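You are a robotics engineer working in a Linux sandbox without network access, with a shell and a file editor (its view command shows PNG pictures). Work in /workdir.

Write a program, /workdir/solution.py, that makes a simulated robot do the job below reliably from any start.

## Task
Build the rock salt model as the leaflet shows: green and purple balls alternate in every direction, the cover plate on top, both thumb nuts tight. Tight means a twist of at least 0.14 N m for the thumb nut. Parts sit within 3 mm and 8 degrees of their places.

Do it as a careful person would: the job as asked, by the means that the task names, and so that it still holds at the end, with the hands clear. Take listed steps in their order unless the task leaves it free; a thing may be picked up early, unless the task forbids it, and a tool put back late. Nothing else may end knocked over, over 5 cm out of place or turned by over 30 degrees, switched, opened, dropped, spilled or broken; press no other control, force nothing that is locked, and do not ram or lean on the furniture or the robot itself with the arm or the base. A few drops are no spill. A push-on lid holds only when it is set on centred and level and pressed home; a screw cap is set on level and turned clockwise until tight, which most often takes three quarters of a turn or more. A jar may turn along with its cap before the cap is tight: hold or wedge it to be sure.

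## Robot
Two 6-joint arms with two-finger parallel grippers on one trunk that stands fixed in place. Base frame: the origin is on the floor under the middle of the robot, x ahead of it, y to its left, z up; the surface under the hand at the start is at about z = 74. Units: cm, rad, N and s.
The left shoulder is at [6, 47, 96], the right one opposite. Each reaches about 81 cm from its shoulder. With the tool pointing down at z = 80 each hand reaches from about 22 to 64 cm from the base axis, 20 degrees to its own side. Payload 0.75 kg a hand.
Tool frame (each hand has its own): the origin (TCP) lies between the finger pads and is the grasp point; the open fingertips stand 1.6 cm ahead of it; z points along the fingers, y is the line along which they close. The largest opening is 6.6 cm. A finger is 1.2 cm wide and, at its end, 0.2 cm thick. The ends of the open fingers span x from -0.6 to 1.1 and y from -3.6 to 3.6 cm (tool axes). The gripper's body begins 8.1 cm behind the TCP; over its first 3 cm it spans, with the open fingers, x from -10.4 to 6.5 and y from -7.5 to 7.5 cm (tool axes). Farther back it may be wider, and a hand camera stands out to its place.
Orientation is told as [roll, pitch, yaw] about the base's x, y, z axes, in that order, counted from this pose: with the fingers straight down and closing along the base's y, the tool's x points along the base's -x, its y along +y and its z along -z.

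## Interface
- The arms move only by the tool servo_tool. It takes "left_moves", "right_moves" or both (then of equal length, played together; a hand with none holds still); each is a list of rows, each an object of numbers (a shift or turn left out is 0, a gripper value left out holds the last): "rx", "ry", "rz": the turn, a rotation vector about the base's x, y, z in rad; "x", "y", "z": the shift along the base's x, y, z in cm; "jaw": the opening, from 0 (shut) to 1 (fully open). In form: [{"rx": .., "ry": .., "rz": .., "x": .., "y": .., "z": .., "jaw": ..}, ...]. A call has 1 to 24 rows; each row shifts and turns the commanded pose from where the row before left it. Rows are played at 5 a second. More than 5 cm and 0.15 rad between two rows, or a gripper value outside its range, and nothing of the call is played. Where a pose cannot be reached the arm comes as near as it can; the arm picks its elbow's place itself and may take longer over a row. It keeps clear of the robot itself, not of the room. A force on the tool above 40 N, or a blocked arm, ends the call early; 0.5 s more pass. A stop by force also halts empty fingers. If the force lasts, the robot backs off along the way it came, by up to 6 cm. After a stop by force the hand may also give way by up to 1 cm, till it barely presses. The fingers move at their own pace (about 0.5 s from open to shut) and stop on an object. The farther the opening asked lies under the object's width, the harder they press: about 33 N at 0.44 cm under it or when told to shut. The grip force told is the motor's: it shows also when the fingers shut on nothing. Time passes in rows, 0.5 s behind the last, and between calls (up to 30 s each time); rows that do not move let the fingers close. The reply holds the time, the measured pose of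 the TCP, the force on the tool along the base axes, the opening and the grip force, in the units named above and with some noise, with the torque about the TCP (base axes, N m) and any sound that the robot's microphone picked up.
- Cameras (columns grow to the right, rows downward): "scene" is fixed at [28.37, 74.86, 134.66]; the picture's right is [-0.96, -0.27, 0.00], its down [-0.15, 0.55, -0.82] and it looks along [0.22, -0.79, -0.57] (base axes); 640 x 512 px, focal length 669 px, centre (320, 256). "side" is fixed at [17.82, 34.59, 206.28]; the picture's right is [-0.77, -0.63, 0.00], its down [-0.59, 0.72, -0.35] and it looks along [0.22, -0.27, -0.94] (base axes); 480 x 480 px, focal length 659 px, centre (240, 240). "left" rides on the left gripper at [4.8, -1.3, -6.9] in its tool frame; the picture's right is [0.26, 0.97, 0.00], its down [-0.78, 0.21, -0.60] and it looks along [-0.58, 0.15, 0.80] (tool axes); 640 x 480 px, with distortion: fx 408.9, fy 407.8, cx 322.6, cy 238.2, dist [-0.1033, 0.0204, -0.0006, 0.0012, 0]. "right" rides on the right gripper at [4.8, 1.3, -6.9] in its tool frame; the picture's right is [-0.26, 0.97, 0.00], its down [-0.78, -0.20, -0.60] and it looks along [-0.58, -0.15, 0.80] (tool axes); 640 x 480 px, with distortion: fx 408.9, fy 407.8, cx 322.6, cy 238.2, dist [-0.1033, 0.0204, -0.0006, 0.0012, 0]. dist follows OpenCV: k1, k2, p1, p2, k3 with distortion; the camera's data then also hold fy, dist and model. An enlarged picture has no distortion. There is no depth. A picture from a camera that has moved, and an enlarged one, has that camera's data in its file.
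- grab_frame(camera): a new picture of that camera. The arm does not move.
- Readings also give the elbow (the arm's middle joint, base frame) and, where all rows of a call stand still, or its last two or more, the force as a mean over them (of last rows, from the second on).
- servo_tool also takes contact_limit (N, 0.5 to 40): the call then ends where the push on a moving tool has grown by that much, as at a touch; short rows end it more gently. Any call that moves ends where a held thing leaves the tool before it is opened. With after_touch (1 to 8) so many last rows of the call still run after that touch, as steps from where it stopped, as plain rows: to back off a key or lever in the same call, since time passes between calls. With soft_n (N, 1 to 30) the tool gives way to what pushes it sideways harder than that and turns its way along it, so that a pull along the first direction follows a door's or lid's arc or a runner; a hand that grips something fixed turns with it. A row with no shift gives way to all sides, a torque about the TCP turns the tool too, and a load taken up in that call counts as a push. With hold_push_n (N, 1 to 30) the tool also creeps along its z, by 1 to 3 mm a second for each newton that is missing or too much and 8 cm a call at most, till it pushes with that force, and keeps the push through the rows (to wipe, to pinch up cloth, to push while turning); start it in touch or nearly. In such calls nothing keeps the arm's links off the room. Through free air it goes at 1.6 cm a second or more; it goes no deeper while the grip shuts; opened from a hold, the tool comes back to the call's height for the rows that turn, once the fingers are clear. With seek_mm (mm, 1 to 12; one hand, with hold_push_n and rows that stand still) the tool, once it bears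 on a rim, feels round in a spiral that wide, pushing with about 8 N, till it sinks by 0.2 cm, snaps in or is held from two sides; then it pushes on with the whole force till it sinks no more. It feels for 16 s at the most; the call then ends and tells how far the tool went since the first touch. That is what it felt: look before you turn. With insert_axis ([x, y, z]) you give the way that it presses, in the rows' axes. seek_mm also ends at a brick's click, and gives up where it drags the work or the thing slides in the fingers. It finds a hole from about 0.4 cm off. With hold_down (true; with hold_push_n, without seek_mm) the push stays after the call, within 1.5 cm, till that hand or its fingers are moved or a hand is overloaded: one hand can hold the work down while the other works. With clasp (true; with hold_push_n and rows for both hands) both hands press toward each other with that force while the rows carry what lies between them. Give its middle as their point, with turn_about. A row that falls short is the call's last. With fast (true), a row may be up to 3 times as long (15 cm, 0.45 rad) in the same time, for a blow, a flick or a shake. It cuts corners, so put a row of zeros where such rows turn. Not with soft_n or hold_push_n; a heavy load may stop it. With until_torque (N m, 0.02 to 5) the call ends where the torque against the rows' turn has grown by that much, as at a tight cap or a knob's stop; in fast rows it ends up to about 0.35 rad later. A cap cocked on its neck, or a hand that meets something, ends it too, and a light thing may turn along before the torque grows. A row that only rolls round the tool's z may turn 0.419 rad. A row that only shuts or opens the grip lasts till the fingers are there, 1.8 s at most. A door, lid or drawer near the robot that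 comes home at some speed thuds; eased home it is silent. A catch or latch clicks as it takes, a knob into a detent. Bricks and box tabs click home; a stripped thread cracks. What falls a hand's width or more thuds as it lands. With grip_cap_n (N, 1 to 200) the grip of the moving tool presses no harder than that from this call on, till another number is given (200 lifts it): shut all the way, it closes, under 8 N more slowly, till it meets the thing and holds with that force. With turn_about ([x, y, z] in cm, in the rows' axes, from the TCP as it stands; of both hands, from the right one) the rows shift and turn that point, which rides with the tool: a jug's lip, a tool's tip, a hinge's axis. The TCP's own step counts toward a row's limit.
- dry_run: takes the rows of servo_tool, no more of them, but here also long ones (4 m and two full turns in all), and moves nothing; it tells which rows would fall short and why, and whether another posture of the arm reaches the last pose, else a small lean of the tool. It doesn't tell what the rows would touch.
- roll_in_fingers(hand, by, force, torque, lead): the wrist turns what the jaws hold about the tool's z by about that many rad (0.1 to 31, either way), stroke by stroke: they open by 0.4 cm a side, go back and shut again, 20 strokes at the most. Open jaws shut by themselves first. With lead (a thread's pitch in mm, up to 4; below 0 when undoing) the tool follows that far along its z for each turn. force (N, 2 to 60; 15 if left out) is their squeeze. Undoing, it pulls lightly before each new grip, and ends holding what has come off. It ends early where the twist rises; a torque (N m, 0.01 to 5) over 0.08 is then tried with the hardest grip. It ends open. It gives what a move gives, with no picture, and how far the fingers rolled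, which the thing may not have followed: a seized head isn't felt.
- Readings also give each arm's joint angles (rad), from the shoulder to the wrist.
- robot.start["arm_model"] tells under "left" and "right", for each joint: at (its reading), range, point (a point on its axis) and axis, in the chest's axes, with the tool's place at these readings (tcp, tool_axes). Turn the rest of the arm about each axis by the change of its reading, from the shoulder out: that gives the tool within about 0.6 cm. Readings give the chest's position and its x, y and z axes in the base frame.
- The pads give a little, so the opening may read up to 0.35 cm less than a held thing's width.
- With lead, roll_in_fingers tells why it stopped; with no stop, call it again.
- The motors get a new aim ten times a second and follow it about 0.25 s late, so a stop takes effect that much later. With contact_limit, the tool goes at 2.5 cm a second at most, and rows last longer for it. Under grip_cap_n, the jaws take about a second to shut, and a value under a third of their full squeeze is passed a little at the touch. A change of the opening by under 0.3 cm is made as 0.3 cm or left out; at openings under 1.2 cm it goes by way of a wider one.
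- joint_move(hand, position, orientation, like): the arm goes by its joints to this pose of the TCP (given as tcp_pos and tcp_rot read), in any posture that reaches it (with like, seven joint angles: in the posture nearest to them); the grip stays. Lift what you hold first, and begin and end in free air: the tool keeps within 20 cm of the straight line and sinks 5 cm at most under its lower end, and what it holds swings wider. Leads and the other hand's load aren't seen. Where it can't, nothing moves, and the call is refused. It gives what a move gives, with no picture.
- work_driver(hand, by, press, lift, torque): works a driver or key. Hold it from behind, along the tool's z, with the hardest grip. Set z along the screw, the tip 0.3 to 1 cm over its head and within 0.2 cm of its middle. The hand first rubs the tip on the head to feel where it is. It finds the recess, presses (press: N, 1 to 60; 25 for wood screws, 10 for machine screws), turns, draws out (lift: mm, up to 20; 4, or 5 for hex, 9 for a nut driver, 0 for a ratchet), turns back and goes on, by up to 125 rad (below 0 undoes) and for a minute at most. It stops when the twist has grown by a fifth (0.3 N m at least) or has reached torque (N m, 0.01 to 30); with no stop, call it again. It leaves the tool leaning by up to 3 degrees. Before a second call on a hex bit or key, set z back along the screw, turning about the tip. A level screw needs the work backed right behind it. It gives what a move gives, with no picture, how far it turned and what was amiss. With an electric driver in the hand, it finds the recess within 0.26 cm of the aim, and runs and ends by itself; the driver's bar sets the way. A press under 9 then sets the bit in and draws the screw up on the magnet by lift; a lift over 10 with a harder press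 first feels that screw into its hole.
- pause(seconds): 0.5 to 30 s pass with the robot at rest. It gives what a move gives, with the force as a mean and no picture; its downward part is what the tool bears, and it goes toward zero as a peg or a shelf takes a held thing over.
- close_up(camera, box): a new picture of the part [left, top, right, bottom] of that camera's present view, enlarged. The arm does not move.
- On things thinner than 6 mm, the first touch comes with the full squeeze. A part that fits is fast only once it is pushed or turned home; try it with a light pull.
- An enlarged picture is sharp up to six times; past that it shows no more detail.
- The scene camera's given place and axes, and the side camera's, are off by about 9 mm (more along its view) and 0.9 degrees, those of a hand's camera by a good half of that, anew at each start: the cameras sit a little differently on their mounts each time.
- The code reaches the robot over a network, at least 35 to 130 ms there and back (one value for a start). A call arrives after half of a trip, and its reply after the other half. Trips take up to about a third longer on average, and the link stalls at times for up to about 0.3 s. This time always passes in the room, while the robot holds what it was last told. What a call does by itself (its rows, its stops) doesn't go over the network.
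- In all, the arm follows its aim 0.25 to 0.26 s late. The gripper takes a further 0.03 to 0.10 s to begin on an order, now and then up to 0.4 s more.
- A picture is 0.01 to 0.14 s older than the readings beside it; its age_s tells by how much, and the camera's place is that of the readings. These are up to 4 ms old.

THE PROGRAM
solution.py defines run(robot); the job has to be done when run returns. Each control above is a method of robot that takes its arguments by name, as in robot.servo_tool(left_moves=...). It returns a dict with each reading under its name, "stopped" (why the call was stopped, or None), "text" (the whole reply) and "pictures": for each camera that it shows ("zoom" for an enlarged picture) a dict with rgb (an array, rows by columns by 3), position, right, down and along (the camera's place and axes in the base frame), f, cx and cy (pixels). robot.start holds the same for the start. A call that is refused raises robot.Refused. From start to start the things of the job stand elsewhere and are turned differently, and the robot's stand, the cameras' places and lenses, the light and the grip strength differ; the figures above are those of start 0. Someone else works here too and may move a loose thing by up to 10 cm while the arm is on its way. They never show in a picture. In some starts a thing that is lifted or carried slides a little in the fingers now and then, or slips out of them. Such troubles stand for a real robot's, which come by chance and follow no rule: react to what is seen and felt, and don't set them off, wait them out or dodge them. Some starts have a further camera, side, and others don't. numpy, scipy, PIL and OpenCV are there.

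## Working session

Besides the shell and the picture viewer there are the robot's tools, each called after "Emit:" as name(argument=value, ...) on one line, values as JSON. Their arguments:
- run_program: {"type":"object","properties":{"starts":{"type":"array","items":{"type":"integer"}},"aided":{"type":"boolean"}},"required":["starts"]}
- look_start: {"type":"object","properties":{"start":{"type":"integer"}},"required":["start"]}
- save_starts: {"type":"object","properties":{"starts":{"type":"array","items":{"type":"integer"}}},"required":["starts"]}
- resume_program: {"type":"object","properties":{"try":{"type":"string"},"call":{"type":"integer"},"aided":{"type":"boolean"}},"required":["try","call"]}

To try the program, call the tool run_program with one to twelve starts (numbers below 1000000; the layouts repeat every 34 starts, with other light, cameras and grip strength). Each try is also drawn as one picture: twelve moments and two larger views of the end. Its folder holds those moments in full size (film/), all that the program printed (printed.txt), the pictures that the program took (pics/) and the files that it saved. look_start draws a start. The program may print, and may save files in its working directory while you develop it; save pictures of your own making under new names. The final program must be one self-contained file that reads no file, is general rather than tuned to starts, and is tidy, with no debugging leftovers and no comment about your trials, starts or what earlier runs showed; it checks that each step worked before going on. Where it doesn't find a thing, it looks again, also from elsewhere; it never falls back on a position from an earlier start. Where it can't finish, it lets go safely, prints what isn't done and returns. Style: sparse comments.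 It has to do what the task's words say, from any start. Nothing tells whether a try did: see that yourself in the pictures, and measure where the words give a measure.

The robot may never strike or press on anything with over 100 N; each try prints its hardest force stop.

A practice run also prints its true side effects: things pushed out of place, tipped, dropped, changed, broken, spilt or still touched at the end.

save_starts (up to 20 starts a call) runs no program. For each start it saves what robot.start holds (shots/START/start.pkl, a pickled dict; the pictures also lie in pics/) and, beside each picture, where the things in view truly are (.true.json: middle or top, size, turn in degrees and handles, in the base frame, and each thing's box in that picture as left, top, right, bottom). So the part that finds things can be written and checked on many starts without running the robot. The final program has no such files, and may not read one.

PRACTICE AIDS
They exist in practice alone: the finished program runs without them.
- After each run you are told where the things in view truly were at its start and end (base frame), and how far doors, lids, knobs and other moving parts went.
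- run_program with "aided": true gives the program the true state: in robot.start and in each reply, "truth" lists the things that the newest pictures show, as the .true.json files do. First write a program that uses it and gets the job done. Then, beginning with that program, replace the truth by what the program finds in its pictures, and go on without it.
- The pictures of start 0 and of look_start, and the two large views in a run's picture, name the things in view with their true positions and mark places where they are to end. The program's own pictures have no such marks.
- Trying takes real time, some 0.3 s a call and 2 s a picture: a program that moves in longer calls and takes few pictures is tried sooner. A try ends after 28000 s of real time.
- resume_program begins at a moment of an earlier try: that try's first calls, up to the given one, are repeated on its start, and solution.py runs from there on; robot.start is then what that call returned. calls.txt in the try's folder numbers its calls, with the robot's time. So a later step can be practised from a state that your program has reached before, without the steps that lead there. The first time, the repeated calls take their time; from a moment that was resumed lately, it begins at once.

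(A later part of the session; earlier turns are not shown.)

```bash
cd /workdir; cat src/50_job.py | head -520
```

```text
class Worker(Hand):
    """A hand that finds, fetches and fits the parts."""

    TIP = np.array([.815, 0, 1.555])  # the fingertips' lowest corner in the tool frame
    BODY = np.array([*itertools.product((-2, 2), np.linspace(-7.5, 7.5, 7), (-8.1, -11)),
                     *itertools.product((-4, 0, 6.5), (-4, 0, 4), (-8.1, -11, -15, -20))])
    CRUISE = 18.5
    CARRY_FORCE, SPIN_FORCE, FULL_FORCE = 20, 10, 200
    TURN_TILT = 43 * DEG
    TIGHT = .07

    def __init__(self, robot, side, progress):
        super().__init__(robot, side)
        self.progress = progress
        self.balls, self.stand = [], None
        self.board = self.pose()[0]
        self.origin = None

    def travel(self, p, R, gap=None, height=CRUISE):
        """Goes up, across and down."""
        level, (at, axes) = self.table + height, self.pose()
        stops = [(np.r_[at[:2], level], axes)] * int(at[2] < level - 1)
        stops += [(np.r_[p[:2], max(p[2], level)], R)] + [(p, R)] * int(p[2] < level)
        path = [self.q]
        for place, axes in stops:
            path += self.line(self.within_reach(place, axes), axes, path[-1], 3.5)
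        return self.follow(path[1:], gap)

    def observe(self, target, tilt, distance, swing=0, roll=0, height=CRUISE):
        p, R = self.vantage(target, self.bearing(target) + swing * DEG, tilt * DEG, distance, roll * DEG)
        self.travel(np.r_[p[:2], max(p[2], self.table + height)], R, height=height)
        return self.look()

    def park(self):
        azimuth = self.bearing(self.board)
        self.travel(np.r_[(self.board - 6 * heading(azimuth))[:2], self.table + self.CRUISE], attitude(azimuth, .45))

    def scan(self, spot, first=None):
        """Looks over the table within reach till `spot` finds something in a picture."""
        places = [self.shoulder + reach * heading(-self.sign * inward * DEG)
                  for reach, inward in itertools.product((62, 45), (42, 20, 62, 0))]
        for place in [first] * (first is not None) + places:
            found = spot(self.observe(np.r_[place[:2], self.table + 2], 12, 27))
            if found:
                return found

    def survey(self):
        """Calibrates the arm and its camera on the balls of its side and on the stand."""
        self.cal, self.table, self.seen, self.balls = np.zeros_like(self.cal), 74., [], []

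        def own(balls):
            return [ball for ball in balls if ball.p[1] * self.sign > 0]

        def spot(view):
            return own(ball for ball, _ in self.spot_balls(self.place_camera(view), 5))

        view = self.look()
        self.note_fingers(view, search=True)
        self.adjust()
        near, balls = spot(view) or self.scan(spot), []
        if not near:
            raise Failed(f"the {self.side} hand sees no balls on its side")
        for i, (swing, tilt, roll, distance) in enumerate([(0, 5, 0, 27), (-25, 15, -25, 24), (35, 30, 0, 22),
                                                           (20, 5, 25, 21), (45, 28, -20, 19), (-35, 30, 25, 22)]):
            self.board = np.r_[np.mean([ball.p[:2] for ball in near], 0), self.table + 3]
            view = self.observe(self.board, tilt, distance, self.sign * swing, roll, 11 if i else self.CRUISE)
            self.note_fingers(view)
            self.note_balls(view, balls, 4 if i < 3 else 2)
            self.adjust()
            near = own(balls) or near
        self.balls = own(balls)
        self.find_stand()
        for swing, tilt, distance, height in [(0, 15, 25, 3), (-25, 25, 20, 5), (0, 32, 14, 9),
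                                              (-45, 40, 13, 10), (40, 40, 13, 10)]:
            view = self.observe(self.stand.p + UP * height, tilt, distance, swing, height=16.5)
            self.search(view, self.stand, .6, .05)
            share, rows = self.fit(view, self.stand, [1, .1, .1, 1e-4])
            if share < .55:
                return False
            self.seen.append((view.q, self.stand, rows))
            misfit = self.adjust()
        self.misfit = misfit
        return misfit < .4

    def find_stand(self):
        def spot(view):
            return self.spot_stand(view, self.progress)

        stand = self.stand
        for _ in range(3):
            stand = self.scan(spot, stand and stand.p)
            closer = stand and spot(self.observe(stand.p + UP * 4, 15, 25))
            if closer:
                self.stand = closer
                return
        raise Failed(f"the {self.side} hand doesn't find the stand")

    def sight_stand(self, view):
        return self.sight(view, self.stand, .6, [.2, .05, .02, 1e-4], np.arange(-4, 5, 2) * DEG)

    def stand_moved(self, view):
        """Whether the little that shows of the stand speaks against its known place."""
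        stand = Stand(self.stand.p, self.stand.pose[3], self.progress)
        return len(self.outline(view, stand)) > 20 and self.fit(view, stand, [.2, .05, .02, 1e-4], (8, 4, 2))[0] < .3

    def find_ball(self, colour):
        def spot(view):
            self.balls = [ball for ball, _ in self.spot_balls(view, .6)
                          if norm(ball.p - self.shoulder) < 72 and norm((ball.p - self.stand.p)[:2]) > 5]
            return [ball for ball in self.balls if ball.colour == colour]

        balls = [ball for ball in self.balls if ball.colour == colour] or self.scan(spot, self.board)
        if not balls:
            raise Failed(f"no {colour} ball is found")
        ball = min(balls, key=lambda ball: norm(ball.p - self.shoulder))
        self.balls.remove(ball)
        return ball

    def find_part(self, kind):
        def spot(view):
            parts = [self.spot_plate(view)] if kind is Plate else self.spot_nuts(view)
            return [part for part in parts if part and part.p[2] < self.table + 4]

        parts = self.scan(spot, self.origin and self.origin[0])
        if parts:
            far = min(parts, key=lambda part: norm(part.p - self.shoulder))
            return min(spot(self.observe(far.p, 32, 18, height=16)), key=lambda part: norm(part.p - far.p), default=far)

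    def locate(self, view, thing):
        """Corrects the place of a loose part. Returns whether it is about where it was."""
        if not isinstance(thing, Ball):
            return self.sight(view, thing, 1.5, [.3, .1, .05, 1e-4], np.arange(-9, 10, 3) * DEG)
        rays = [view.R @ centre for centre, _ in see_balls(view, thing.colour)]
        rays = [ray for ray in rays if norm(view.p + ray - thing.p) < 2.5]
        if rays:
            thing.pose[:3] = view.p + rays[0] * (thing.p[2] - view.p[2]) / rays[0][2]
        return bool(rays)

    def strain(self, p, R):
        """How awkward a pose is: near the arm's full stretch, near a straight wrist, or close to the model."""
        q, body = self.posture(p, R), self.BODY @ R.T + p
        low = body[body[:, 2] < self.table + 16]
        crowding = 7 - norm(low[:, :2] - self.stand.p[:2]).min(initial=7)
        return (100 * max(0, .36 - q[4]) ** 2 + max(0, abs(q[3]) - 1.8) + max(0, self.stretch(p, R) - 56.3) ** 2
                + 3 * crowding)

    def plan(self, thing, corner):
        """Tool axes for taking a part and for fitting it. They lean alike, so the part stays level."""
        place, tip = thing.p - UP * thing.depth, self.stand.world(self.stand.tip(corner)) + UP * 2
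        quarters = np.arange(-1, 2) * np.pi / 2
        if isinstance(thing, Plate):
            takes, fits = (wrap(item.pose[3], np.pi / 2) + quarters for item in (thing, self.stand))
        else:
            takes, fits = np.arange(-70, 71, 10) * DEG, [self.bearing(tip)]
        # Parts are reached over the emptied peg board, where there is room for the gripper's body.
        best = 0 if isinstance(thing, Ball) else np.arctan2(*(thing.p - self.board)[1::-1])
        plans = []
        for tilt in np.arange(24, 47, 2) * DEG:
            take = min((self.strain(place - attitude(a, tilt) @ self.TIP, attitude(a, tilt)) + .5 * abs(a - best), a)
                       for a in takes)
            fit = min((self.strain(tip - attitude(a, tilt) @ self.TIP, attitude(a, tilt)), a) for a in fits)
            plans.append((take[0] + fit[0] + tilt, attitude(take[1], tilt), attitude(fit[1], tilt)))
        return min(plans, key=lambda plan: plan[0])[1:]

    def holding(self):
        return .7 * self.load.width < self.gap < self.load.width + .2

    def pick(self, thing, R):
        def goal(height):
            return np.r_[thing.p[:2], max(thing.p[2] - thing.depth, self.table + .3) + height]

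        opening = min(thing.width + 1.5, MAX_GAP)
        self.travel(goal(4.5) - R @ self.TIP, R, opening)
        for _ in range(3):
            turn = thing.pose[3]
            if not self.locate(self.look(), thing):
                return False
            if isinstance(thing, Plate):
                R = rot(UP * wrap(thing.pose[3] - turn, np.pi / 2)) @ R
            self.move(goal(2.5) - R @ self.TIP, R, 1.5)
            self.line_up(self.TIP, goal(2.5), R, .15)
            self.sink(2.5, 1.)
            there = self.locate(self.look(), thing)
            p, axes = self.pose()
            self.miss = p + axes @ self.TIP - goal(0)
            if there and norm(p + axes @ self.TIP - goal(0)) < .4:
                self.jaws(0, self.CARRY_FORCE)
                self.load, self.origin = thing, (p, axes)
                self.grip = axes.T @ (thing.p - p) * [1, 0, 1], axes.T @ thing.R
                if self.holding():
                    self.move(p + UP * 3, R, 1.2)
                    return True
                self.load = None
                self.jaws(opening)
            self.move(goal(4.5) - R @ self.TIP, R)
        return False

    def sight_load(self, view):
        """Measures how the load lies in the fingers. Returns whether it is still there."""
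        load, (p, R) = self.load, self.pose()
        if not self.holding():
            return False
        if isinstance(load, Ball):
            for centre, _ in see_balls(view, load.colour):
                if norm(view.p + view.R @ centre - load.p) < 1.5:
                    load.pose[:3] = view.p + view.R @ centre
        else:
            if isinstance(load, Nut):
                u, v = view.project(load.p - UP * .6)
                view = self.look((u - 100, v - 75, u + 100, v + 75))
            self.sight(view, load, .8, [.15, .15, .03, .03], np.arange(-20, 21, 4) * DEG, R[:, [2, 0, 1]])
        self.grip = R.T @ (load.p - p), R.T @ load.R
        return True

    def entry(self, corner, R):
        """Where the load meets the rod's tip, and the tool axes near `R` that set it level and square."""
        pose = Thing(np.zeros(3))
        pose.put(np.zeros(3), R @ self.grip[1])
        square = wrap(self.stand.pose[3] - pose.pose[3], np.pi / 2) if isinstance(self.load, Plate) else 0
        return (self.stand.world(self.stand.tip(corner)) + UP * self.load.under,
                rot(UP * square) @ rot(-np.r_[pose.pose[4:], 0]) @ R)

    def insert(self, entry):
        """Lowers the load onto the tip, step by step as it goes in. Returns whether it is on."""
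        load = self.load
        room = Nut.FREE if isinstance(load, Nut) else 1.
        for _ in range(3):
            self.sink(load.p[2] - entry[2] + room + .1, .4)
            if not self.sight_load(self.look()):
                return False
            self.miss = load.p - entry
            off, depth = (entry - load.p) * [1, 1, 0], entry[2] - load.p[2]
            if depth > .6 * room and norm(off) < .6:
                return True
            if depth < .12 or norm(off) > .6:
                return False
            if norm(off) > .25:
                self.move(self.pose()[0] + off, pace=.5)
        return False

    def thread(self, corner, R):
        """Sets the load on its rod, or the plate on all four, and lets go. Returns whether that worked."""
        load, approach, pushes = self.load, True, 0
        shift, shifts = np.zeros(3), itertools.cycle([0, -.12, .12, -.22, .22])
        for _ in range(14):
            entry, R = self.entry(corner, R)
            if approach:
                back = 4 * isinstance(load, Plate) * unit(R[:, 2] * [1, 1, 0])
                self.travel(entry + UP * (3 if back.any() else 1.5) - back - R @ self.grip[0], R)
                view = self.look()
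                if not self.sight_load(view):
                    return False
                if isinstance(load, Plate):
                    if self.stand_moved(view):
                        return False
                elif not self.sight_stand(view):
                    self.find_stand()
                    continue
                entry, R = self.entry(corner, R)
                self.move(entry + UP * 1.5 - R @ self.grip[0], R, 1.5)
            self.move(entry + shift + UP * .55 - R @ self.grip[0], R, 1.)
            self.line_up(self.grip[0], entry + shift + UP * .55, R, .12 if isinstance(load, Ball) else .08)
            view = self.look()
            if not self.sight_load(view):
                return False
            approach = not (isinstance(load, Plate) or self.sight_stand(view))
            entry = self.entry(corner, R)[0]
            self.miss = load.p - entry
            if approach or norm((load.p - entry - shift)[:2]) > (.2 if isinstance(load, Ball) else .13):
                continue
            if self.insert(entry):
                if not isinstance(load, Nut):
                    self.sink(load.p[2] - self.stand.p[2] - (10.3 if isinstance(load, Ball) else Stand.PLATE_TOP))
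                self.release()
                return True
            shift, pushes = next(shifts) * unit(R[:, 2] * [1, 1, 0]), pushes + 1
            self.move(self.pose()[0] + UP * 2.5, R, 1.)
            if not self.holding() or pushes == (2 if isinstance(load, Ball) else 6):
                break
        return False

    def release(self):
        self.jaws(self.load.width + (.8 if isinstance(self.load, Ball) else 1.5))
        self.load = None
        p, R = self.pose()
        self.move(p + UP * 4 - R[:, 2], R, 2.)

    def put_back(self):
        if self.load and self.holding():
            p, R = self.origin
            self.travel(p + UP * 2.5, R)
            self.line_up(np.zeros(3), p + UP * 2.5, R, .12)
            self.sink(2.4)
            self.release()
        self.load = None

    def confirm(self, corner):
        """Whether the last ball on this rod shows at its seat."""
        stack = self.progress.stacks[corner]
        seat = self.stand.rod(corner, Stand.FIRST_LEVEL + (len(stack) - 1) * Stand.LEVEL)
        for swing in (0, 30, -30):
            view = self.observe(self.stand.p + UP * 5, 24, 22, swing)
            if not self.sight_stand(view):
                self.find_stand()
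                continue
            eye, radius = (view.p - self.stand.p) @ self.stand.R, Ball.RADIUS[stack[-1]]
            toward = unit(eye - seat)
            points = seat + radius * np.concatenate([np.cos(a) * toward + np.sin(a) * around(toward, 16)
                                                     for a in (.3, .6, .9)])
            points = points[visible(eye, points, [ball for ball in self.stand.balls() if norm(ball[0] - seat) > .1])]
            local = view.local(self.stand.world(points))
            pixels = view.pixels(local[self.unhidden(view, local)])
            if len(pixels) > 10:
                self.cover = view.sample(pixels, colour_mask(view, stack[-1]).astype(np.float32)).mean()
                if self.cover > .6:
                    return True
        return False

    def add(self, thing, corner):
        take, fit = self.plan(thing, corner)
        if isinstance(thing, Plate):
            # The plate will hide the stand, so the stand is sighted first, from the same posture.
            for _ in range(2):
                self.travel(self.stand.world(self.stand.tip(corner)) + UP * 1.8 - fit @ self.TIP, fit)
                if self.sight_stand(self.look()):
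                    break
                self.find_stand()
        done = self.pick(thing, take) and self.thread(corner, fit)
        self.put_back()
        return done

    def add_ball(self, colour, corner):
        for _ in range(5):
            if self.add(self.find_ball(colour), corner):
                self.progress.stacks[corner].append(colour)
                if self.confirm(corner):
                    return
                self.progress.stacks[corner].pop()
            self.balls = []
        raise Failed(f"a {colour} ball isn't on its rod")

    def add_plate(self):
        for _ in range(4):
            plate = self.find_part(Plate)
            if plate and self.add(plate, (0, 0)):
                self.progress.covered = True
                if any(self.sight_stand(self.observe(self.stand.p + UP * Stand.PLATE_TOP, 35, 13, swing))
                       for swing in (0, 25)):
                    return
                self.progress.covered = False
        raise Failed("the cover plate isn't on the stand")

    def add_nut(self, corner):
        for _ in range(4):
            nut = self.find_part(Nut)
            if nut and self.add(nut, corner):
                self.progress.nuts[corner] = Stand.THREAD_TIP - Stand.PLATE_TOP + Nut.under - Nut.FREE
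                return
        raise Failed("a thumb nut isn't on its rod")

    def nut(self, corner):
        return Nut(self.stand.world(self.stand.rod(corner, Stand.PLATE_TOP + self.progress.nuts[corner])))

    def sweep(self, corner):
        """The azimuths from which this hand can hold a nut, clear of the other one."""
        grip = self.nut(corner).p - UP * Nut.TURN_DEPTH
        others = [unit(self.nut(other).p - grip) for other in self.progress.nuts if other != corner]
        return [a for a in self.bearing(grip) + np.arange(-45, 46, 3) * DEG
                if self.stretch(grip - attitude(a, self.TURN_TILT) @ self.TIP, attitude(a, self.TURN_TILT)) < 57.3
                and all(heading(a) @ other > -.5 for other in others)]

    def arc(self, grips, azimuths, rows):
        """Joint readings that swing the leaning hand round its fingertips, from one place and azimuth to another."""
        turns = [(t, attitude(azimuths[0] + t * (azimuths[1] - azimuths[0]), self.TURN_TILT)) for t in eased(rows)]
        return [self.posture(grips[0] + t * (grips[1] - grips[0]) - R @ self.TIP, R) for t, R in turns]

    def fingertips(self):
        p, R = self.pose()
        return p + R @ self.TIP

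    def twist(self):
        return self.torque[2] - np.cross(self.fingertips() - self.pose()[0], self.force)[2] / 100

    def sight_nut(self, view, corner):
        """Measures a nut's height over the plate. Returns where to hold it, or None if it isn't where it was."""
        if self.sight_stand(view):
            nut = self.nut(corner)
            if self.sight(view, nut, .4, [.06, .1, 1e-4, 1e-4], axes=np.eye(3)[:, [2, 0, 1]]):
                self.progress.nuts[corner] = nut.p[2] - self.stand.p[2] - Stand.PLATE_TOP
                return nut.p - UP * Nut.TURN_DEPTH

    def straddle(self, corner):
        """Sets the open fingers round a nut, at the start of the sweep. Returns whether the nut is there."""
        for swing in (20, 0, -20):
            grip = self.sight_nut(self.observe(self.nut(corner).p - UP, 42, 12, swing, height=16.5), corner)
            if grip is not None:
                R = attitude(max(self.sweep(corner)), self.TURN_TILT)
                self.travel(grip + UP * 3 - R @ self.TIP, R, Nut.width + 2, 16.5)
                self.move(grip + UP * 2 - R @ self.TIP, R, 1.)
                self.line_up(self.TIP, grip + UP * 2, R, .15)
                self.sink(1.7)
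                return True
            self.find_stand()
        return False

    def strokes(self, corner):
        """Turns a nut clockwise by swinging the leaning hand round its axis. Yields the twist of each stroke.

        The swing is rehearsed with open fingers till it runs true, lest it lift the nut or drag the stand.
        Ends when the hand has to be set on anew.
        """
        sweep = self.sweep(corner)
        knots = np.linspace(max(sweep), min(sweep), 5)
        wind_up, at = knots[0] + 7 * DEG, knots[0]
        self.learn(1)
        grips = np.tile(self.fingertips(), (5, 1))
        last, lean, true, misses = grips[0].copy(), None, False, 0
        while misses < 8:
            back = self.arc([last, grips[0]], [at, wind_up], 16) + self.arc(grips[[0, 0]], [wind_up, knots[0]], 5)
            places = [None if self.follow(back, learn=0) else self.sight_nut(self.look(), corner)]
            if places[0] is None:
                return
            tips, twists = [self.fingertips()], []
            miss = tips[0] - places[0]
            live = true and norm(miss) < .3
            if live:
                self.jaws(0, self.FULL_FORCE if self.seated(corner) else self.SPIN_FORCE)
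                if abs(self.gap + .1 - Nut.width) > .25:
                    return
            course = grips - np.outer(np.arange(5), UP) * .04 * live
            for i in range(4):
                if self.follow(self.arc(course[i:i + 2], knots[i:i + 2], 6), learn=0):
                    return
                tips.append(self.fingertips())
                twists.append(self.twist())
                if lean is None:
                    places.append(self.sight_nut(self.look(), corner))
            last, at = course[-1], knots[-1]
            if lean is None:
                if any(place is None for place in places):
                    return
                lean = np.array(places) - places[0]
            errors = np.array(tips) - tips[0] - lean
            self.note(corner, live, miss, errors, twists, lean)
            if live:
                self.jaws(Nut.width + 2)
                misses = 0
                yield np.array(twists)
            else:
                true, misses = norm(errors).max() < .25, misses + 1
                grips -= (.4 if true else .8) * errors
            grips -= (.35 if true else .8) * miss

    def note(self, *a):
        pass

    def seated(self, corner):
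        return self.progress.nuts[corner] < Nut.under + .1

    def tighten(self, corner):
        """Runs a nut down with a light grip and tightens it with the full one. Returns False if it comes off.

        The fingers slip before the thread can strip. The twist is told against that of the free-running strokes.
        """
        free, tight, count = [], 0, 0
        for _ in range(4):
            if not self.straddle(corner):
                return False
            for twists in self.strokes(corner):
                count += 1
                if self.seated(corner) and len(free) > 2:
                    tight += np.mean(twists - np.median(free, 0)) > self.TIGHT
                else:
                    free.append(twists)
                if tight == 3 or count > 45:
                    break
            self.jaws(Nut.width + 2)
            self.move(self.pose()[0] + UP * 4, pace=2.)
            if tight == 3:
                return True
            if count > 45:
                break
        raise Failed("a thumb nut isn't tight")


def prepare(hands):
    for hand in hands:
        if not any(hand.survey() for _ in range(3)):
            raise Failed(f"the {hand.side} hand can't make sense of its pictures")
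        hand.park()
    left, right = hands
    if abs(wrap(left.stand.pose[3] - right.stand.pose[3])) > np.pi / 2:
        right.stand.pose[3] += np.pi


def fasten(hands, corner):
    right, progress = hands[1], hands[1].progress
    for _ in range(3):
        if corner not in progress.nuts:
            right.add_nut(corner)
        turner = max(hands, key=lambda hand: len(hand.sweep(corner)) + 2 * (hand is right))
        if turner is not right:
            right.park()
        tight = turner.tighten(corner)
        turner.park()
        if tight:
            progress.tight.append(corner)
            return
        del progress.nuts[corner]
    raise Failed("a thumb nut doesn't stay on its rod")


def build(hands, progress):
    left, right = hands
    for step, (corners, colour) in enumerate(Stand.STEPS):
        for hand, corner in zip(hands, sorted(corners, key=lambda c: -left.stand.world(left.stand.rod(c))[1])):
            if len(progress.stacks[corner]) <= step // 2:
                hand.add_ball(colour, corner)
```

```bash
cd /workdir; sed -n 520,540p src/50_job.py; cat src/20_view.py src/25_things.py
```

```text
                hand.add_ball(colour, corner)
                hand.park()
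    if not progress.covered:
        right.add_plate()
    for corner in sorted(Stand.THREADED, key=lambda c: -norm(right.stand.world(right.stand.rod(c)) - right.shoulder)):
        if corner not in progress.tight:
            fasten(hands, corner)


def run(robot):
    progress = Progress()
    hands = [Worker(robot, side, progress) for side in ("left", "right")]
    try:
        prepare(hands)
        build(hands, progress)
        print("The rock salt model is built.")
    except (Failed, robot.Refused) as trouble:
        print(f"Not finished: {trouble}.")
        for hand in hands:
            hand.put_back()
            hand.park()


class View:
    """A picture with its camera's lens, place `p` and axes `R`."""

    def __init__(self, picture):
        self.image = np.asarray(picture["rgb"], np.float32)
        self.height, self.width = self.image.shape[:2]
        self.f = picture["f"]
        self.lens = np.array([[self.f, 0, picture["cx"] - .5],
                              [0, picture.get("fy", self.f), picture["cy"] - .5], [0, 0, 1]])
        self.dist = np.array(picture.get("dist", np.zeros(5)), float)
        self.p = np.array(picture["position"], float)
        self.R = rot(rotvec(np.c_[picture["right"], picture["down"], picture["along"]]))

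    def rays(self, pixels):
        flat = cv2.undistortPointsIter(np.asarray(pixels, float).reshape(-1, 1, 2), self.lens, self.dist,
                                       None, None, (3, 20, 1e-7)).reshape(-1, 2)
        return unit(np.c_[flat, np.ones(len(flat))])

    def pixels(self, local):
        """Pixels of points in the camera's frame."""
        depth = np.maximum(local[..., 2], 1e-3)
        x, y = local[..., 0] / depth, local[..., 1] / depth
        k1, k2, p1, p2, k3 = self.dist
        r = np.minimum(x * x + y * y, 2.)
        gain = 1 + r * (k1 + r * (k2 + r * k3))
        u = x * gain + 2 * p1 * x * y + p2 * (r + 2 * x * x)
        v = y * gain + p1 * (r + 2 * y * y) + 2 * p2 * x * y
        return np.stack([self.lens[0, 0] * u + self.lens[0, 2], self.lens[1, 1] * v + self.lens[1, 2]], -1)

    def local(self, points):
        return (np.asarray(points, float) - self.p) @ self.R

    def project(self, points):
        return self.pixels(self.local(points))

    def inside(self, pixels, margin=2):
        u, v = pixels[..., 0], pixels[..., 1]
        return (u > margin) & (v > margin) & (u < self.width - 1 - margin) & (v < self.height - 1 - margin)

    def sample(self, pixels, image=None):
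        image = self.image if image is None else image
        grid = np.clip(pixels, -9, 9999).astype(np.float32).reshape(-1, pixels.shape[-2], 2)
        values = cv2.remap(image, grid, None, cv2.INTER_LINEAR, borderMode=cv2.BORDER_REPLICATE)
        return values.reshape(pixels.shape[:-1] + image.shape[2:])

    def across(self, local, tangents):
        """Pixels of edge points and the direction across each edge."""
        pixels = self.pixels(local)
        along = unit(self.pixels(local + .01 * tangents) - pixels)
        return pixels, along[..., ::-1] * [-1, 1]

    def step(self, pixels, normals, width):
        """Change of the log colour across edges."""
        return np.log((self.sample(pixels + width * normals) + 15) / (self.sample(pixels - width * normals) + 15))

    def snap(self, pixels, normals, reach, rising=False):
        """How far along its normal the strongest edge lies from each pixel, and whether there is one."""
        offsets = np.arange(-reach - 1.5, reach + 1.51, .5)
        lines = pixels + offsets[:, None, None] * normals
        profile = sum(self.sample(lines + k * normals[:, ::-1] * [1, -1]) for k in (-1, 0, 1)) / 3
        slope = profile[2:] - profile[:-2]
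        slope = np.maximum(slope.mean(-1), 0) if rising else norm(slope) / 1.7
        offsets = offsets[1:-1, None]
        best = (slope * (1 - .4 * (offsets / (reach + 1)) ** 2)).argmax(0)
        peak = slope[best, np.arange(len(best))]
        weights = np.maximum(slope - .6 * peak, 0) * (np.abs(offsets - offsets[best, 0]) <= 2)
        shift = (weights * offsets).sum(0) / (weights.sum(0) + 1e-9)
        return shift, (peak > 2.5) & (np.abs(shift) < reach) & self.inside(lines[0]) & self.inside(lines[-1])

    def planes(self, pixels, normals):
        """Normals of the planes through the camera that hold the edges at these pixels."""
        return unit(np.cross(self.rays(pixels), self.rays(pixels + normals[:, ::-1] * [1, -1])))


def around(axis, count):
    first = unit(np.cross(axis, [.1, 1, 0]))
    turn = np.arange(count)[:, None] * 2 * np.pi / count
    return np.cos(turn) * first + np.sin(turn) * np.cross(axis, first)


def segment(a, b, count, margin=.12):
    a, b = np.array(a, float), np.array(b, float)
    return np.c_[a + np.linspace(margin, 1 - margin, count)[:, None] * (b - a), np.tile(unit(b - a), (count, 1))]


def circle(centre, radius, count):
    turn = np.arange(count) * 2 * np.pi / count
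    spokes = np.c_[np.cos(turn), np.sin(turn), np.zeros(count)]
    return np.c_[centre + radius * spokes, np.cross(UP, spokes)]


def flanks(foot, height, radius, eye, count):
    """The two sides of an upright cylinder as seen from `eye`."""
    toward = (eye - foot) * [1, 1, 0]
    share = min(radius / norm(toward), 1)
    side = np.cross(UP, unit(toward)) * np.sqrt(1 - share ** 2)
    feet = [foot + radius * (share * unit(toward) + sign * side) for sign in (1, -1)]
    return np.r_[segment(feet[0], feet[0] + UP * height, count, .05),
                 segment(feet[1] + UP * height, feet[1], count, .05)]


def finger_edges(gap):
    """The fingertips' outline in the tool frame; each tangent runs with the finger on the same side."""
    corners = np.array([[1.527, 1.755, -2], [.815, .193, 1.555], [.815, -.006, 1.555],
                        [-.167, -.006, 1.552], [-1.457, .356, -2]]) + [0, gap / 2, 0]
    edges = np.r_[segment(*corners[:2], 8), segment(*corners[2:4], 6, .15), segment(*corners[3:], 8)]
    return np.r_[edges, edges * [1, -1, 1, -1, 1, -1]]


def limb(centre, radius, eye, count):
    """The outline of a sphere as seen from `eye`."""
    toward, share = unit(eye - centre), radius / norm(eye - centre)
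    spokes = around(toward, count)
    return np.c_[centre + radius * (share * toward + np.sqrt(1 - share ** 2) * spokes), np.cross(toward, spokes)]


def facing(edges, centre, eye):
    return unit((edges[:, :3] - centre) * [1, 1, 0]) @ unit((eye - centre) * [1, 1, 0])


def visible(eye, points, spheres):
    rays, distance = unit(points - eye), norm(points - eye)
    free = np.ones(distance.shape, bool)
    for centre, radius in spheres:
        along = rays @ (centre - eye)
        free &= (norm(eye + along[..., None] * rays - centre) > radius + .15) | (along > distance - .05)
        free &= norm(points - centre) > radius - .05
    return free


def axes_of(pose):
    return rot(np.r_[pose[4:], 0]) @ rot(UP * pose[3])


class Thing:
    """`pose` is its place, its turn and its lean. `rest` is the place's height over the table at the start."""

    def __init__(self, place, turn=0.):
        self.pose = np.r_[place, turn, 0, 0]

    @property
    def p(self):
        return self.pose[:3]

    @property
    def R(self):
        return axes_of(self.pose)

    def put(self, p, R):
        lean = np.cross(UP, R[:, 2])
        lean = unit(lean) * np.arctan2(norm(lean), R[2, 2])
        self.pose = np.r_[p, rotvec(rot(-lean) @ R)[2], lean[:2]]

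    def world(self, points):
        return np.asarray(points, float) @ self.R.T + self.p


class Ball(Thing):
    RADIUS = {"green": 2.04, "purple": 1.195}
    HALF_HEIGHT = {"green": 1.98, "purple": 1.08}
    GRASP_DEPTH = {"green": 1.15, "purple": .78}
    BOARD = 1.2

    def __init__(self, colour, place):
        super().__init__(place)
        self.name, self.colour, self.radius = colour + " ball", colour, self.RADIUS[colour]
        self.width, self.under, self.depth = 2 * self.radius, self.HALF_HEIGHT[colour], self.GRASP_DEPTH[colour]
        self.rest = self.BOARD + self.under

    def spheres(self):
        return [(self.p, self.radius)]


class Progress:
    """What is on the stand: the balls' colours on each rod, the plate, and the nuts' heights over the plate."""

    def __init__(self):
        self.stacks = {corner: [] for corner in Stand.CORNERS}
        self.covered = False
        self.nuts = {}
        self.tight = []


class Stand(Thing):
    """Its place is the middle of the base's top. Threaded rods stand on the diagonal x = y."""

    rest = 1.7
    HALF, PITCH, ROD = 6., 3.355, .243
    COLLAR, COLLAR_HEIGHT = .605, 1.
    THREAD, THREAD_TIP, PLAIN_TIP = 10.75, 12.05, 11.22
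    FIRST_LEVEL, LEVEL, PLATE_TOP = 2.07, 3.07, 11.02
    THREADED, COLLARED = [(1, 1), (-1, -1)], [(-1, 1), (1, -1)]
    CORNERS = THREADED + COLLARED
    STEPS = [(COLLARED, "purple"), (THREADED, "green"), (THREADED, "purple"),
             (COLLARED, "green"), (COLLARED, "purple"), (THREADED, "green")]

    def __init__(self, place, turn, progress):
        super().__init__(place, turn)
        self.progress = progress

    def rod(self, corner, height=0.):
        return np.r_[np.array(corner) * self.PITCH / 2, height]

    def tip(self, corner):
        return self.rod(corner, self.PLAIN_TIP if corner in self.COLLARED else self.THREAD_TIP)

    def balls(self):
        return [(self.rod(corner, self.FIRST_LEVEL + level * self.LEVEL), Ball.RADIUS[colour])
                for corner, stack in self.progress.stacks.items() for level, colour in enumerate(stack)]

    def edges(self, eye):
        square = self.HALF * np.array([[1, 1, 0], [-1, 1, 0], [-1, -1, 0], [1, -1, 0]])
        edges = [segment(a, b, 10) for a, b in zip(square, np.roll(square, -1, 0)) if (eye - a) @ (a + b) < 0]
        edges += [limb(centre, radius, eye, 14) for centre, radius in self.balls()]
        for corner in self.CORNERS:
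            foot = self.rod(corner)
            edges.append(flanks(foot + UP * 2, self.THREAD - 2, self.ROD, eye, 14))
            if corner in self.THREADED:
                rim = circle(foot + UP * self.THREAD, self.ROD, 16)
                edges.append(rim[facing(rim, foot, eye) > .6])
            else:
                rim = circle(foot + UP * self.COLLAR_HEIGHT, self.COLLAR, 16)
                edges.append(rim[facing(rim, foot, eye) > -.7])
        edges = np.concatenate(edges)
        edges = edges[visible(eye, edges[:, :3], self.balls())]
        if self.progress.covered:
            plate = Plate(UP * self.PLATE_TOP)
            edges = np.r_[edges[visible(eye, edges[:, :3], plate.spheres())],
                          plate.edges(eye - plate.p) + np.r_[plate.p, 0, 0, 0]]
        for corner, height in self.progress.nuts.items():
            edges = edges[visible(eye, edges[:, :3], Nut(self.rod(corner, self.PLATE_TOP + height)).spheres())]
        return edges


class Plate(Thing):
    """Its place is the middle of its top."""

    name, rest, width, under, depth = "cover plate", 2.4, 5.6, .8, .95
    HOLE = .3
    HOLES = np.array([np.r_[corner, 0] for corner in Stand.CORNERS]) * Stand.PITCH / 2

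    def spheres(self):
        return [(self.world([x, y, -.4]), .65) for x, y in itertools.product(np.linspace(-2.4, 2.4, 7), repeat=2)]

    def edges(self, eye):
        square = self.width / 2 * np.array([[1, 1, 0], [-1, 1, 0], [-1, -1, 0], [1, -1, 0]])
        edges = [circle(hole, self.HOLE, 12) for hole in self.HOLES]
        for a, b in zip(square, np.roll(square, -1, 0)):
            edges.append(segment(a, b, 12))
            if unit(eye - a) @ unit(a + b) > .15:
                edges.append(segment(a - UP * self.under, b - UP * self.under, 8))
        return np.concatenate(edges)


class Nut(Thing):
    """Its place is the middle of its top."""

    name, rest, width, under, depth = "thumb nut", 2.23, 2.118, 1.432, 1.05
    BAND, CHAMFER, BOSS, HOLE = .905, .1, .762, .282
    TURN_DEPTH = .97
    FREE = .55  # how far it drops onto a rod before the thread takes

    def spheres(self):
        return [(self.p - UP * .6, 1.25)]

    def edges(self, eye):
        radius, middle = self.width / 2, np.zeros(3)
        top, low = circle(middle, radius - self.CHAMFER, 32), circle(-UP * self.BAND, radius, 32)
        boss = circle(-UP * self.under, self.BOSS, 32)
        boss = np.r_[boss[facing(boss, middle, eye) > .1], flanks(-UP * self.under, .3, self.BOSS, eye, 4)]
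        rays = eye - boss[:, :3]
        crossing = boss[:, :3] + rays * ((-self.BAND - boss[:, 2]) / np.maximum(rays[:, 2], .01))[:, None]
        return np.r_[circle(middle, self.HOLE, 20), top[facing(top, middle, eye) < -.3],
                     low[facing(low, middle, eye) > .35], boss[norm(crossing[:, :2]) > radius + .15],
                     flanks(-UP * self.BAND, self.BAND - self.CHAMFER, radius, eye, 6)]
```

```bash
cd /workdir; cat src/30_balls.py src/40_hand.py
```

```text
def colour_mask(view, colour):
    r, g, b = cv2.split(cv2.GaussianBlur(view.image, (0, 0), 1.))
    if colour == "green":
        return (g - np.maximum(r, b) > .2 * (g + 12)) & (g - r > .36 * (g + 12))
    return (b - g > .27 * (b + 12)) & (r - g > .06 * (b + 12)) & (b > r)


def cone(rays):
    """Axis and half angle of the cone through these rays."""
    axis = np.linalg.lstsq(rays, np.ones(len(rays)), rcond=None)[0]
    return unit(axis), np.arccos(min(1 / norm(axis), 1))


def search_ball(view, axis, angle):
    """The cone near a rough one whose outline shows best."""
    spokes = around(axis, 48)
    step = max(.016 * angle, .8 / view.f)
    grid = np.mgrid[-7:8, -7:8, -3:11].reshape(3, -1).T * step
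    offsets = np.arange(-15, 22) * step
    lines = view.pixels(axis + np.tan(angle + offsets)[:, None, None] * spokes)
    contrast = norm(view.step(lines, unit(lines[-1] - lines[0]), max(1, step * view.f)))
    contrast = np.minimum(contrast, .45) * view.inside(lines)
    shifts = grid[:, :2] @ spokes[[0, 12]]
    index = np.rint((shifts @ spokes.T + grid[:, 2:] - offsets[0]) / step).astype(int)
    best = contrast[index, np.arange(48)].mean(1).argmax()
    return unit(axis + shifts[best]), angle + grid[best, 2]


def trace_ball(view, axis, angle, mask):
    """Sets a cone on a ball's outline. Returns it with the share of the outline seen, or None."""
    for reach in (2.5 + .01 * angle * view.f, 2):
        spokes = around(axis, 120)
        pixels = view.pixels(axis + np.tan(angle) * spokes)
        normals = unit(view.pixels(axis + np.tan(angle + .001) * spokes) - pixels)
        shift, good = view.snap(pixels, normals, reach)
        good &= view.sample(pixels - (2 + .2 * angle * view.f) * normals, mask) > .5
        rays, used = view.rays(pixels + shift[:, None] * normals), good
        for limit in (1.5, .9, .6):
            if used.sum() < 25:
                return None
            axis, angle = cone(rays[used])
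            used = good & (np.abs(np.arccos(rays @ axis) - angle) < max(limit / view.f, .006 * angle))
    return axis, angle, used.mean()


def see_balls(view, colour):
    """Centres, in the camera's frame, of the balls of one colour, each with the share of its outline seen."""
    mask = colour_mask(view, colour).astype(np.uint8)
    random, found = np.random.default_rng(0), []
    for contour in cv2.findContours(mask, cv2.RETR_EXTERNAL, cv2.CHAIN_APPROX_NONE)[0]:
        pixels = contour[view.inside(contour[:, 0], 1), 0]
        if len(pixels) < 20:
            continue
        rays = view.rays(pixels)
        for _ in range(5):
            if len(rays) < 20:
                break
            first, spread = random.integers(0, len(rays), (200, 1)), random.integers(5, len(rays) // 3, (200, 1))
            a, b, c = rays[(first + spread * np.arange(3)) % len(rays)].transpose(1, 0, 2)
            axes = unit(np.cross(b - a, c - a))
            axes *= np.sign(axes[:, 2:])
            angles = np.arccos(np.clip((axes * a).sum(1), -1, 1))
            size = angles * view.f
            off = np.abs(np.arccos(np.clip(axes @ rays.T, -1, 1)) - angles[:, None]) * view.f
            hits = off < 1 + .008 * np.minimum(size, 150)[:, None]
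            score = hits.sum(1) * ((size > 5) & (angles < .45) & (hits.sum(1) > 1.4 * size))
            if score.max() < 15:
                break
            axis, angle = cone(rays[hits[score.argmax()]])
            rays = rays[rays @ axis < np.cos(angle + 3 / view.f)]
            ball = trace_ball(view, *search_ball(view, axis, angle), mask.astype(np.float32))
            if ball and ball[2] > .3 and all(unit(other) @ ball[0] < np.cos(.3 * ball[1]) for other, _ in found):
                found.append((ball[0] * Ball.RADIUS[colour] / np.sin(ball[1]), ball[2]))
    return found


def marks(points, planes, weight, offset=0.):
    """Rows that each say: this point lies `offset` in front of this plane through the camera."""
    column = np.ones((len(planes), 1))
    return np.c_[column * points, planes, column * offset, column * np.reshape(weight, (-1, 1))]


def misfit(rows, local):
    return ((rows[:, 3:6] * local).sum(1) - rows[:, 6]) / norm(local) * rows[:, 7]


def ball_marks(view, centre, radius):
    bearing = marks(np.zeros(3), around(unit(centre), 4)[:2], view.f / .4)
    return np.r_[bearing, marks(np.zeros(3), unit(centre)[None], view.f * radius / norm(centre), norm(centre))]


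class Hand(Arm):
    """An arm with its camera. It learns its calibration, and where things are, from its own pictures."""

    def __init__(self, robot, side):
        super().__init__(robot, side)
        self.table = 74.
        self.seen = []
        self.load = self.grip = None

    def place_camera(self, view):
        (p, R), (eye, axes) = self.true(view.q), self.eye()
        view.p, view.R = p + R @ eye, R @ axes
        return view

    def look(self, box=None):
        if box is None:
            view = View(self.robot.grab_frame(camera=self.side)["pictures"][self.side])
        else:
            view = View(self.robot.close_up(camera=self.side, box=[int(v) for v in box])["pictures"]["zoom"])
        R = view.R @ self.mount[1].T
        view.q = self.q = self.inverse(view.p - R @ self.mount[0], R, model=self.forward)
        view.gap = self.gap
        if self.load:
            p, R = self.pose()
            self.load.put(p + R @ self.grip[0], R @ self.grip[1])
        return self.place_camera(view)

    def vantage(self, target, azimuth, tilt, distance, roll=0.):
        """The pose from which the camera sees `target` clear of the fingers and their load."""
        R = attitude(azimuth, tilt) @ rot(UP * roll)
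        eye, axes = self.eye()
        return target - R @ (eye + distance * axes @ unit([.4 * self.sign if self.load else 0, -.255, 1])), R

    def adjust(self):
        """Fits the calibration, the table's height and the things' places to all that was seen."""
        things = list({id(thing): thing for _, thing, _ in self.seen if thing}.values())
        joints = np.array([q for q, _, _ in self.seen])
        rows = np.concatenate([rows for _, _, rows in self.seen])
        sighting = np.repeat(np.arange(len(self.seen)), [len(rows) for _, _, rows in self.seen])
        owner = np.array([things.index(thing) if thing else -1 for _, thing, _ in self.seen])[sighting]
        rests = np.array([thing.rest for thing in things])
        before = np.array([thing.pose[:4] for thing in things]).reshape(-1, 4)
        count = len(self.cal)

        def residuals(x):
            cal, table, poses = x[:count], x[count], x[count + 1:].reshape(-1, 4)
            (p, R), (eye, axes) = self.true(joints, cal), self.eye(cal)
            poses0 = np.r_[poses, np.zeros((1, 4))]
            world = apply(rot(poses0[:, 3:] * UP)[owner], rows[:, :3]) + poses0[owner, :3]
            tool = np.where(owner[:, None] < 0, rows[:, :3], ((world - p[sighting])[:, None] @ R[sighting])[:, 0])
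            return np.r_[misfit(rows, (tool - eye) @ axes), cal / self.CAL_SIGMA, (table - 74) / .5,
                         (poses[:, 2] - table - rests) / .03, (poses - before).ravel() / 10]

        x = solve(residuals, np.r_[self.cal, self.table, before.ravel()], len(rows))
        self.cal, self.table = x[:count], x[count]
        for thing, pose in zip(things, x[count + 1:].reshape(-1, 4)):
            thing.pose[:4] = pose
        return np.median(np.abs(residuals(x)[:len(rows)]))

    def note_fingers(self, view, search=False):
        edges = finger_edges(view.gap)
        eye, axes = self.eye()
        if search:
            grid = np.mgrid[-1.5:1.51:.1, -1.5:1.51:.1, -1.5:1.51:.1].reshape(3, -1).T
            pixels, normals = view.across((edges[:, :3] - eye - grid[:, None]) @ axes, edges[:, 3:] @ axes)
            score = np.clip(view.step(pixels, normals, 3).mean(-1), -.2, .6).mean(1)
            eye = eye + grid[score.argmax()]
        pixels, normals = view.across((edges[:, :3] - eye) @ axes, edges[:, 3:] @ axes)
        shift, good = view.snap(pixels, normals, 5, rising=True)
        good &= view.step(pixels + shift[:, None] * normals, normals, 3).mean(-1) > .3
        if good.sum() > 20:
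            planes = view.planes(pixels + shift[:, None] * normals, normals)
            self.seen.append((view.q, None, marks(edges[good, :3], planes[good], view.f)))

    def spot_balls(self, view, slack):
        """The balls on the boards that a picture shows, each with its centre in the camera's frame."""
        found = []
        for colour in Ball.RADIUS:
            for centre, share in see_balls(view, colour):
                ball, ray = Ball(colour, view.p + view.R @ centre), view.R @ centre
                drop = self.table + ball.rest - view.p[2]
                if share > .5 and abs(ray[2] - drop) < slack + .05 * abs(drop):
                    found.append((ball, centre))
        return found

    def note_balls(self, view, balls, slack):
        """Matches the balls in a picture to `balls`, which may all be off by `slack`, and adds the new ones."""
        found = [(ball, centre) for ball, centre in self.spot_balls(view, slack) if norm(centre) < 40]
        shifts = [known.p - ball.p for ball, _ in found for known in balls
                  if known.colour == ball.colour and norm(known.p - ball.p) < slack + 1.5]

        def twin(ball, shift):
            near = [known for known in balls if known.colour == ball.colour and norm(known.p - ball.p - shift) < 2.2]
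            return near[0] if near else None

        shift = max(shifts, default=np.zeros(3),
                    key=lambda s: sum(bool(twin(ball, s)) for ball, _ in found) - .1 * norm(s))
        for ball, centre in found:
            known = twin(ball, shift)
            if not known:
                balls.append(ball)
            self.seen.append((view.q, known or ball, ball_marks(view, centre, ball.radius)))

    def unhidden(self, view, local):
        """Which points, in the camera's frame, are in the picture and not behind a finger."""
        eye, axes = self.eye()
        rays = unit(local)
        free = view.inside(view.pixels(local), 6) & (rays[..., 2] > .6)
        edges = finger_edges(view.gap)[[0, 8, 14, 22, 30, 36]]
        planes = unit(np.cross(edges[:, :3] - eye, edges[:, 3:])) @ axes
        behind = rays @ planes.T < .012
        return free & ~behind[..., :3].all(-1) & ~behind[..., 3:].all(-1)

    def outline(self, view, thing):
        edges = thing.edges((view.p - thing.p) @ thing.R)
        points = thing.world(edges[:, :3])
        spheres = self.load.spheres() if self.load and self.load is not thing else []
        return edges[self.unhidden(view, view.local(points)) & visible(view.p, points, spheres)]

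    def search(self, view, thing, span, step, turns=(0,), axes=np.eye(3)):
        """Shifts a thing along two axes and turns it about the third to where its edges show best.

        Returns their contrast.
        """
        edges = self.outline(view, thing)
        shifts = np.mgrid[-span:span + step / 2:step, -span:span + step / 2:step, 0:1].reshape(3, -1).T @ axes.T
        width = max(1.5, .5 * step * view.f / norm(thing.p - view.p))
        best = 0, thing.p, thing.R
        for turn in turns if len(edges) else ():
            R = rot(axes[:, 2] * turn) @ thing.R
            local = view.local(edges[:, :3] @ R.T + thing.p + shifts[:, None])
            score = np.minimum(norm(view.step(*view.across(local, edges[:, 3:] @ R.T @ view.R), width)), .7).mean(1)
            if score.max() > best[0]:
                best = score.max(), thing.p + shifts[score.argmax()], R
        thing.put(*best[1:])
        return best[0]

    def trace(self, view, thing, reach):
        edges = self.outline(view, thing)
        if len(edges) < 12:
            return np.zeros((0, 8)), 12
        pixels, normals = view.across(view.local(thing.world(edges[:, :3])), edges[:, 3:] @ thing.R.T @ view.R)
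        shift, good = view.snap(pixels, normals, reach)
        planes = view.planes(pixels + shift[:, None] * normals, normals)
        return marks(edges[good, :3], planes[good], min(view.f, 600)), len(edges)

    def fit(self, view, thing, sigma, reaches=(5, 3, 2)):
        """Sets a thing on its edges in a picture. Returns the share of them that agree, and their marks."""
        before, sigma = thing.pose.copy(), np.repeat(sigma, [2, 1, 1, 2])

        def residuals(pose):
            local = view.local(rows[:, :3] @ axes_of(pose).T + pose[:3])
            return np.r_[misfit(rows, local), (pose - before) / sigma]

        for reach in reaches:
            rows, count = self.trace(view, thing, reach)
            if len(rows) < 12:
                return 0., rows
            thing.pose = solve(residuals, thing.pose, len(rows), 5)
        return (np.abs(residuals(thing.pose)[:len(rows)]) < 1).sum() / count, rows

    def sight(self, view, thing, span, sigma, turns=(0,), axes=np.eye(3)):
        """Corrects the pose of a thing that is about where it was. Returns whether it is."""
        before = thing.pose.copy()
        share = self.fit(view, thing, sigma)[0]
        if share < .8:
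            near, thing.pose = thing.pose, before.copy()
            self.search(view, thing, span, span / 10, turns, axes)
            self.search(view, thing, span / 8, span / 40, axes=axes)
            other = self.fit(view, thing, sigma)[0]
            if other < share + .08:
                thing.pose = near
            share = max(share, other)
        self.share = share
        if share < .55:
            thing.pose = before
        return share >= .55

    def top_view(self, view, height, scale):
        """The picture laid onto a level plane: its points, their log colours and which of them show."""
        points = np.mgrid[25:85:scale, -45:45:scale, height:height + .5][..., 0].transpose(1, 2, 0)
        local = view.local(points)
        shown = self.unhidden(view, local) & (norm(local) < 50)
        shown &= visible(view.p, points, self.load.spheres() if self.load else [])
        return points, np.log(view.sample(view.pixels(local)) + 10), shown

    def spot_stand(self, view, progress):
        """Looks for the dark square of the base, then for the turn at which collars, threads and balls fit."""
        points, colours, shown = self.top_view(view, self.table + Stand.rest, .2)
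        if not shown.any():
            return None
        r, g, b = cv2.GaussianBlur(colours, (0, 0), 1.5).transpose(2, 0, 1)
        green = g - (r + b) / 2
        dark = (g < np.median(g[shown]) - .12) & (green < np.percentile(green[shown], 70) - .07)
        votes = np.where(shown, np.where(dark, 1, -1), 0).astype(np.float32)
        offsets = np.mgrid[-10:10.1:.2, -10:10.1:.2].transpose(1, 2, 0)
        best = .35, None, None
        for turn in np.arange(-45, 45, 5) * DEG:
            reach = np.abs(offsets @ rot(UP * turn)[:2, :2]).max(-1)
            kernel = (reach < Stand.HALF) * 1. - ((reach > Stand.HALF + .4) & (reach < Stand.HALF + 2))
            score = cv2.filter2D(votes, -1, kernel / np.abs(kernel).sum(), borderType=cv2.BORDER_CONSTANT)
            if score.max() > best[0]:
                best = score.max(), points[np.unravel_index(score.argmax(), score.shape)], turn
        if best[1] is None:
            return None
        found = []
        for quarter in (0, np.pi / 2):
            stand = Stand(best[1], best[2] + quarter, progress)
            self.search(view, stand, .9, .1, np.arange(-4, 5) * DEG)
            self.search(view, stand, .2, .03)
            share = self.fit(view, stand, [1, .3, .1, 1e-4])[0]
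            found.append((self.search(view, stand, 0, .01), share, stand))
        _, share, stand = max(found, key=lambda item: item[0])
        return stand if share > .55 else None

    def spot_holes(self, view, height):
        """Dark spots on a level plane, each with how yellow and how bright it is around them."""
        points, colours, shown = self.top_view(view, height, .1)
        reach = norm(np.mgrid[-2:2.01:.1, -2:2.01:.1].transpose(1, 2, 0))

        def mean(image, inner, outer):
            ring = (reach >= inner) & (reach < outer)
            return cv2.filter2D(image, -1, ring / ring.sum())

        r, g, b = cv2.split(colours)
        depth = np.where(shown, mean(g, .45, .8) - mean(g, 0, .18), 0)
        peaks = np.argwhere((depth > .35) & (depth == cv2.dilate(depth, np.ones((9, 9)))))
        peaks = tuple(peaks[np.argsort(-depth[tuple(peaks.T)])[:40]].T)
        yellow = np.minimum(r, g) - b
        return points[peaks], (mean(yellow, .45, .8) - mean(yellow, 1.3, 2))[peaks], mean(b, .45, .8)[peaks]

    def spot_plate(self, view):
        points, _, bright = self.spot_holes(view, self.table + Plate.rest)
        best = .7, None
        for a, b in itertools.permutations(points[bright > np.log(np.median(view.image) + 10) + .2][:12], 2):
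            scale = Stand.PITCH / norm(b - a)
            if .93 < scale < 1.13:
                centre = view.p + ((a + b + np.cross(UP, b - a)) / 2 - view.p) * scale
                plate = Plate(centre, wrap(np.arctan2(*(b - a)[1::-1]), np.pi / 2))
                if self.search(view, plate, .2, .05) > .25:
                    share = self.fit(view, plate, [.5, .5, .1, 1e-4])[0]
                    best = max(best, (share, plate), key=lambda item: item[0])
        return best[1]

    def spot_nuts(self, view):
        points, yellow, _ = self.spot_holes(view, self.table + Nut.rest)
        nuts = []
        for point in points[yellow > .1]:
            found = []
            for height in (Nut.rest, Nut.under):
                nut = Nut(view.p + (point - view.p) * (self.table + height - view.p[2]) / (point[2] - view.p[2]))
                contrast = self.search(view, nut, .2, .03)
                found.append((contrast, self.fit(view, nut, [.3, .15, 1e-4, 1e-4], reaches=(3, 2))[0], nut))
            contrast, share, nut = max(found, key=lambda item: item[0])
            if share > .6 and contrast > .3:
                nuts.append(nut)
        return nuts
```

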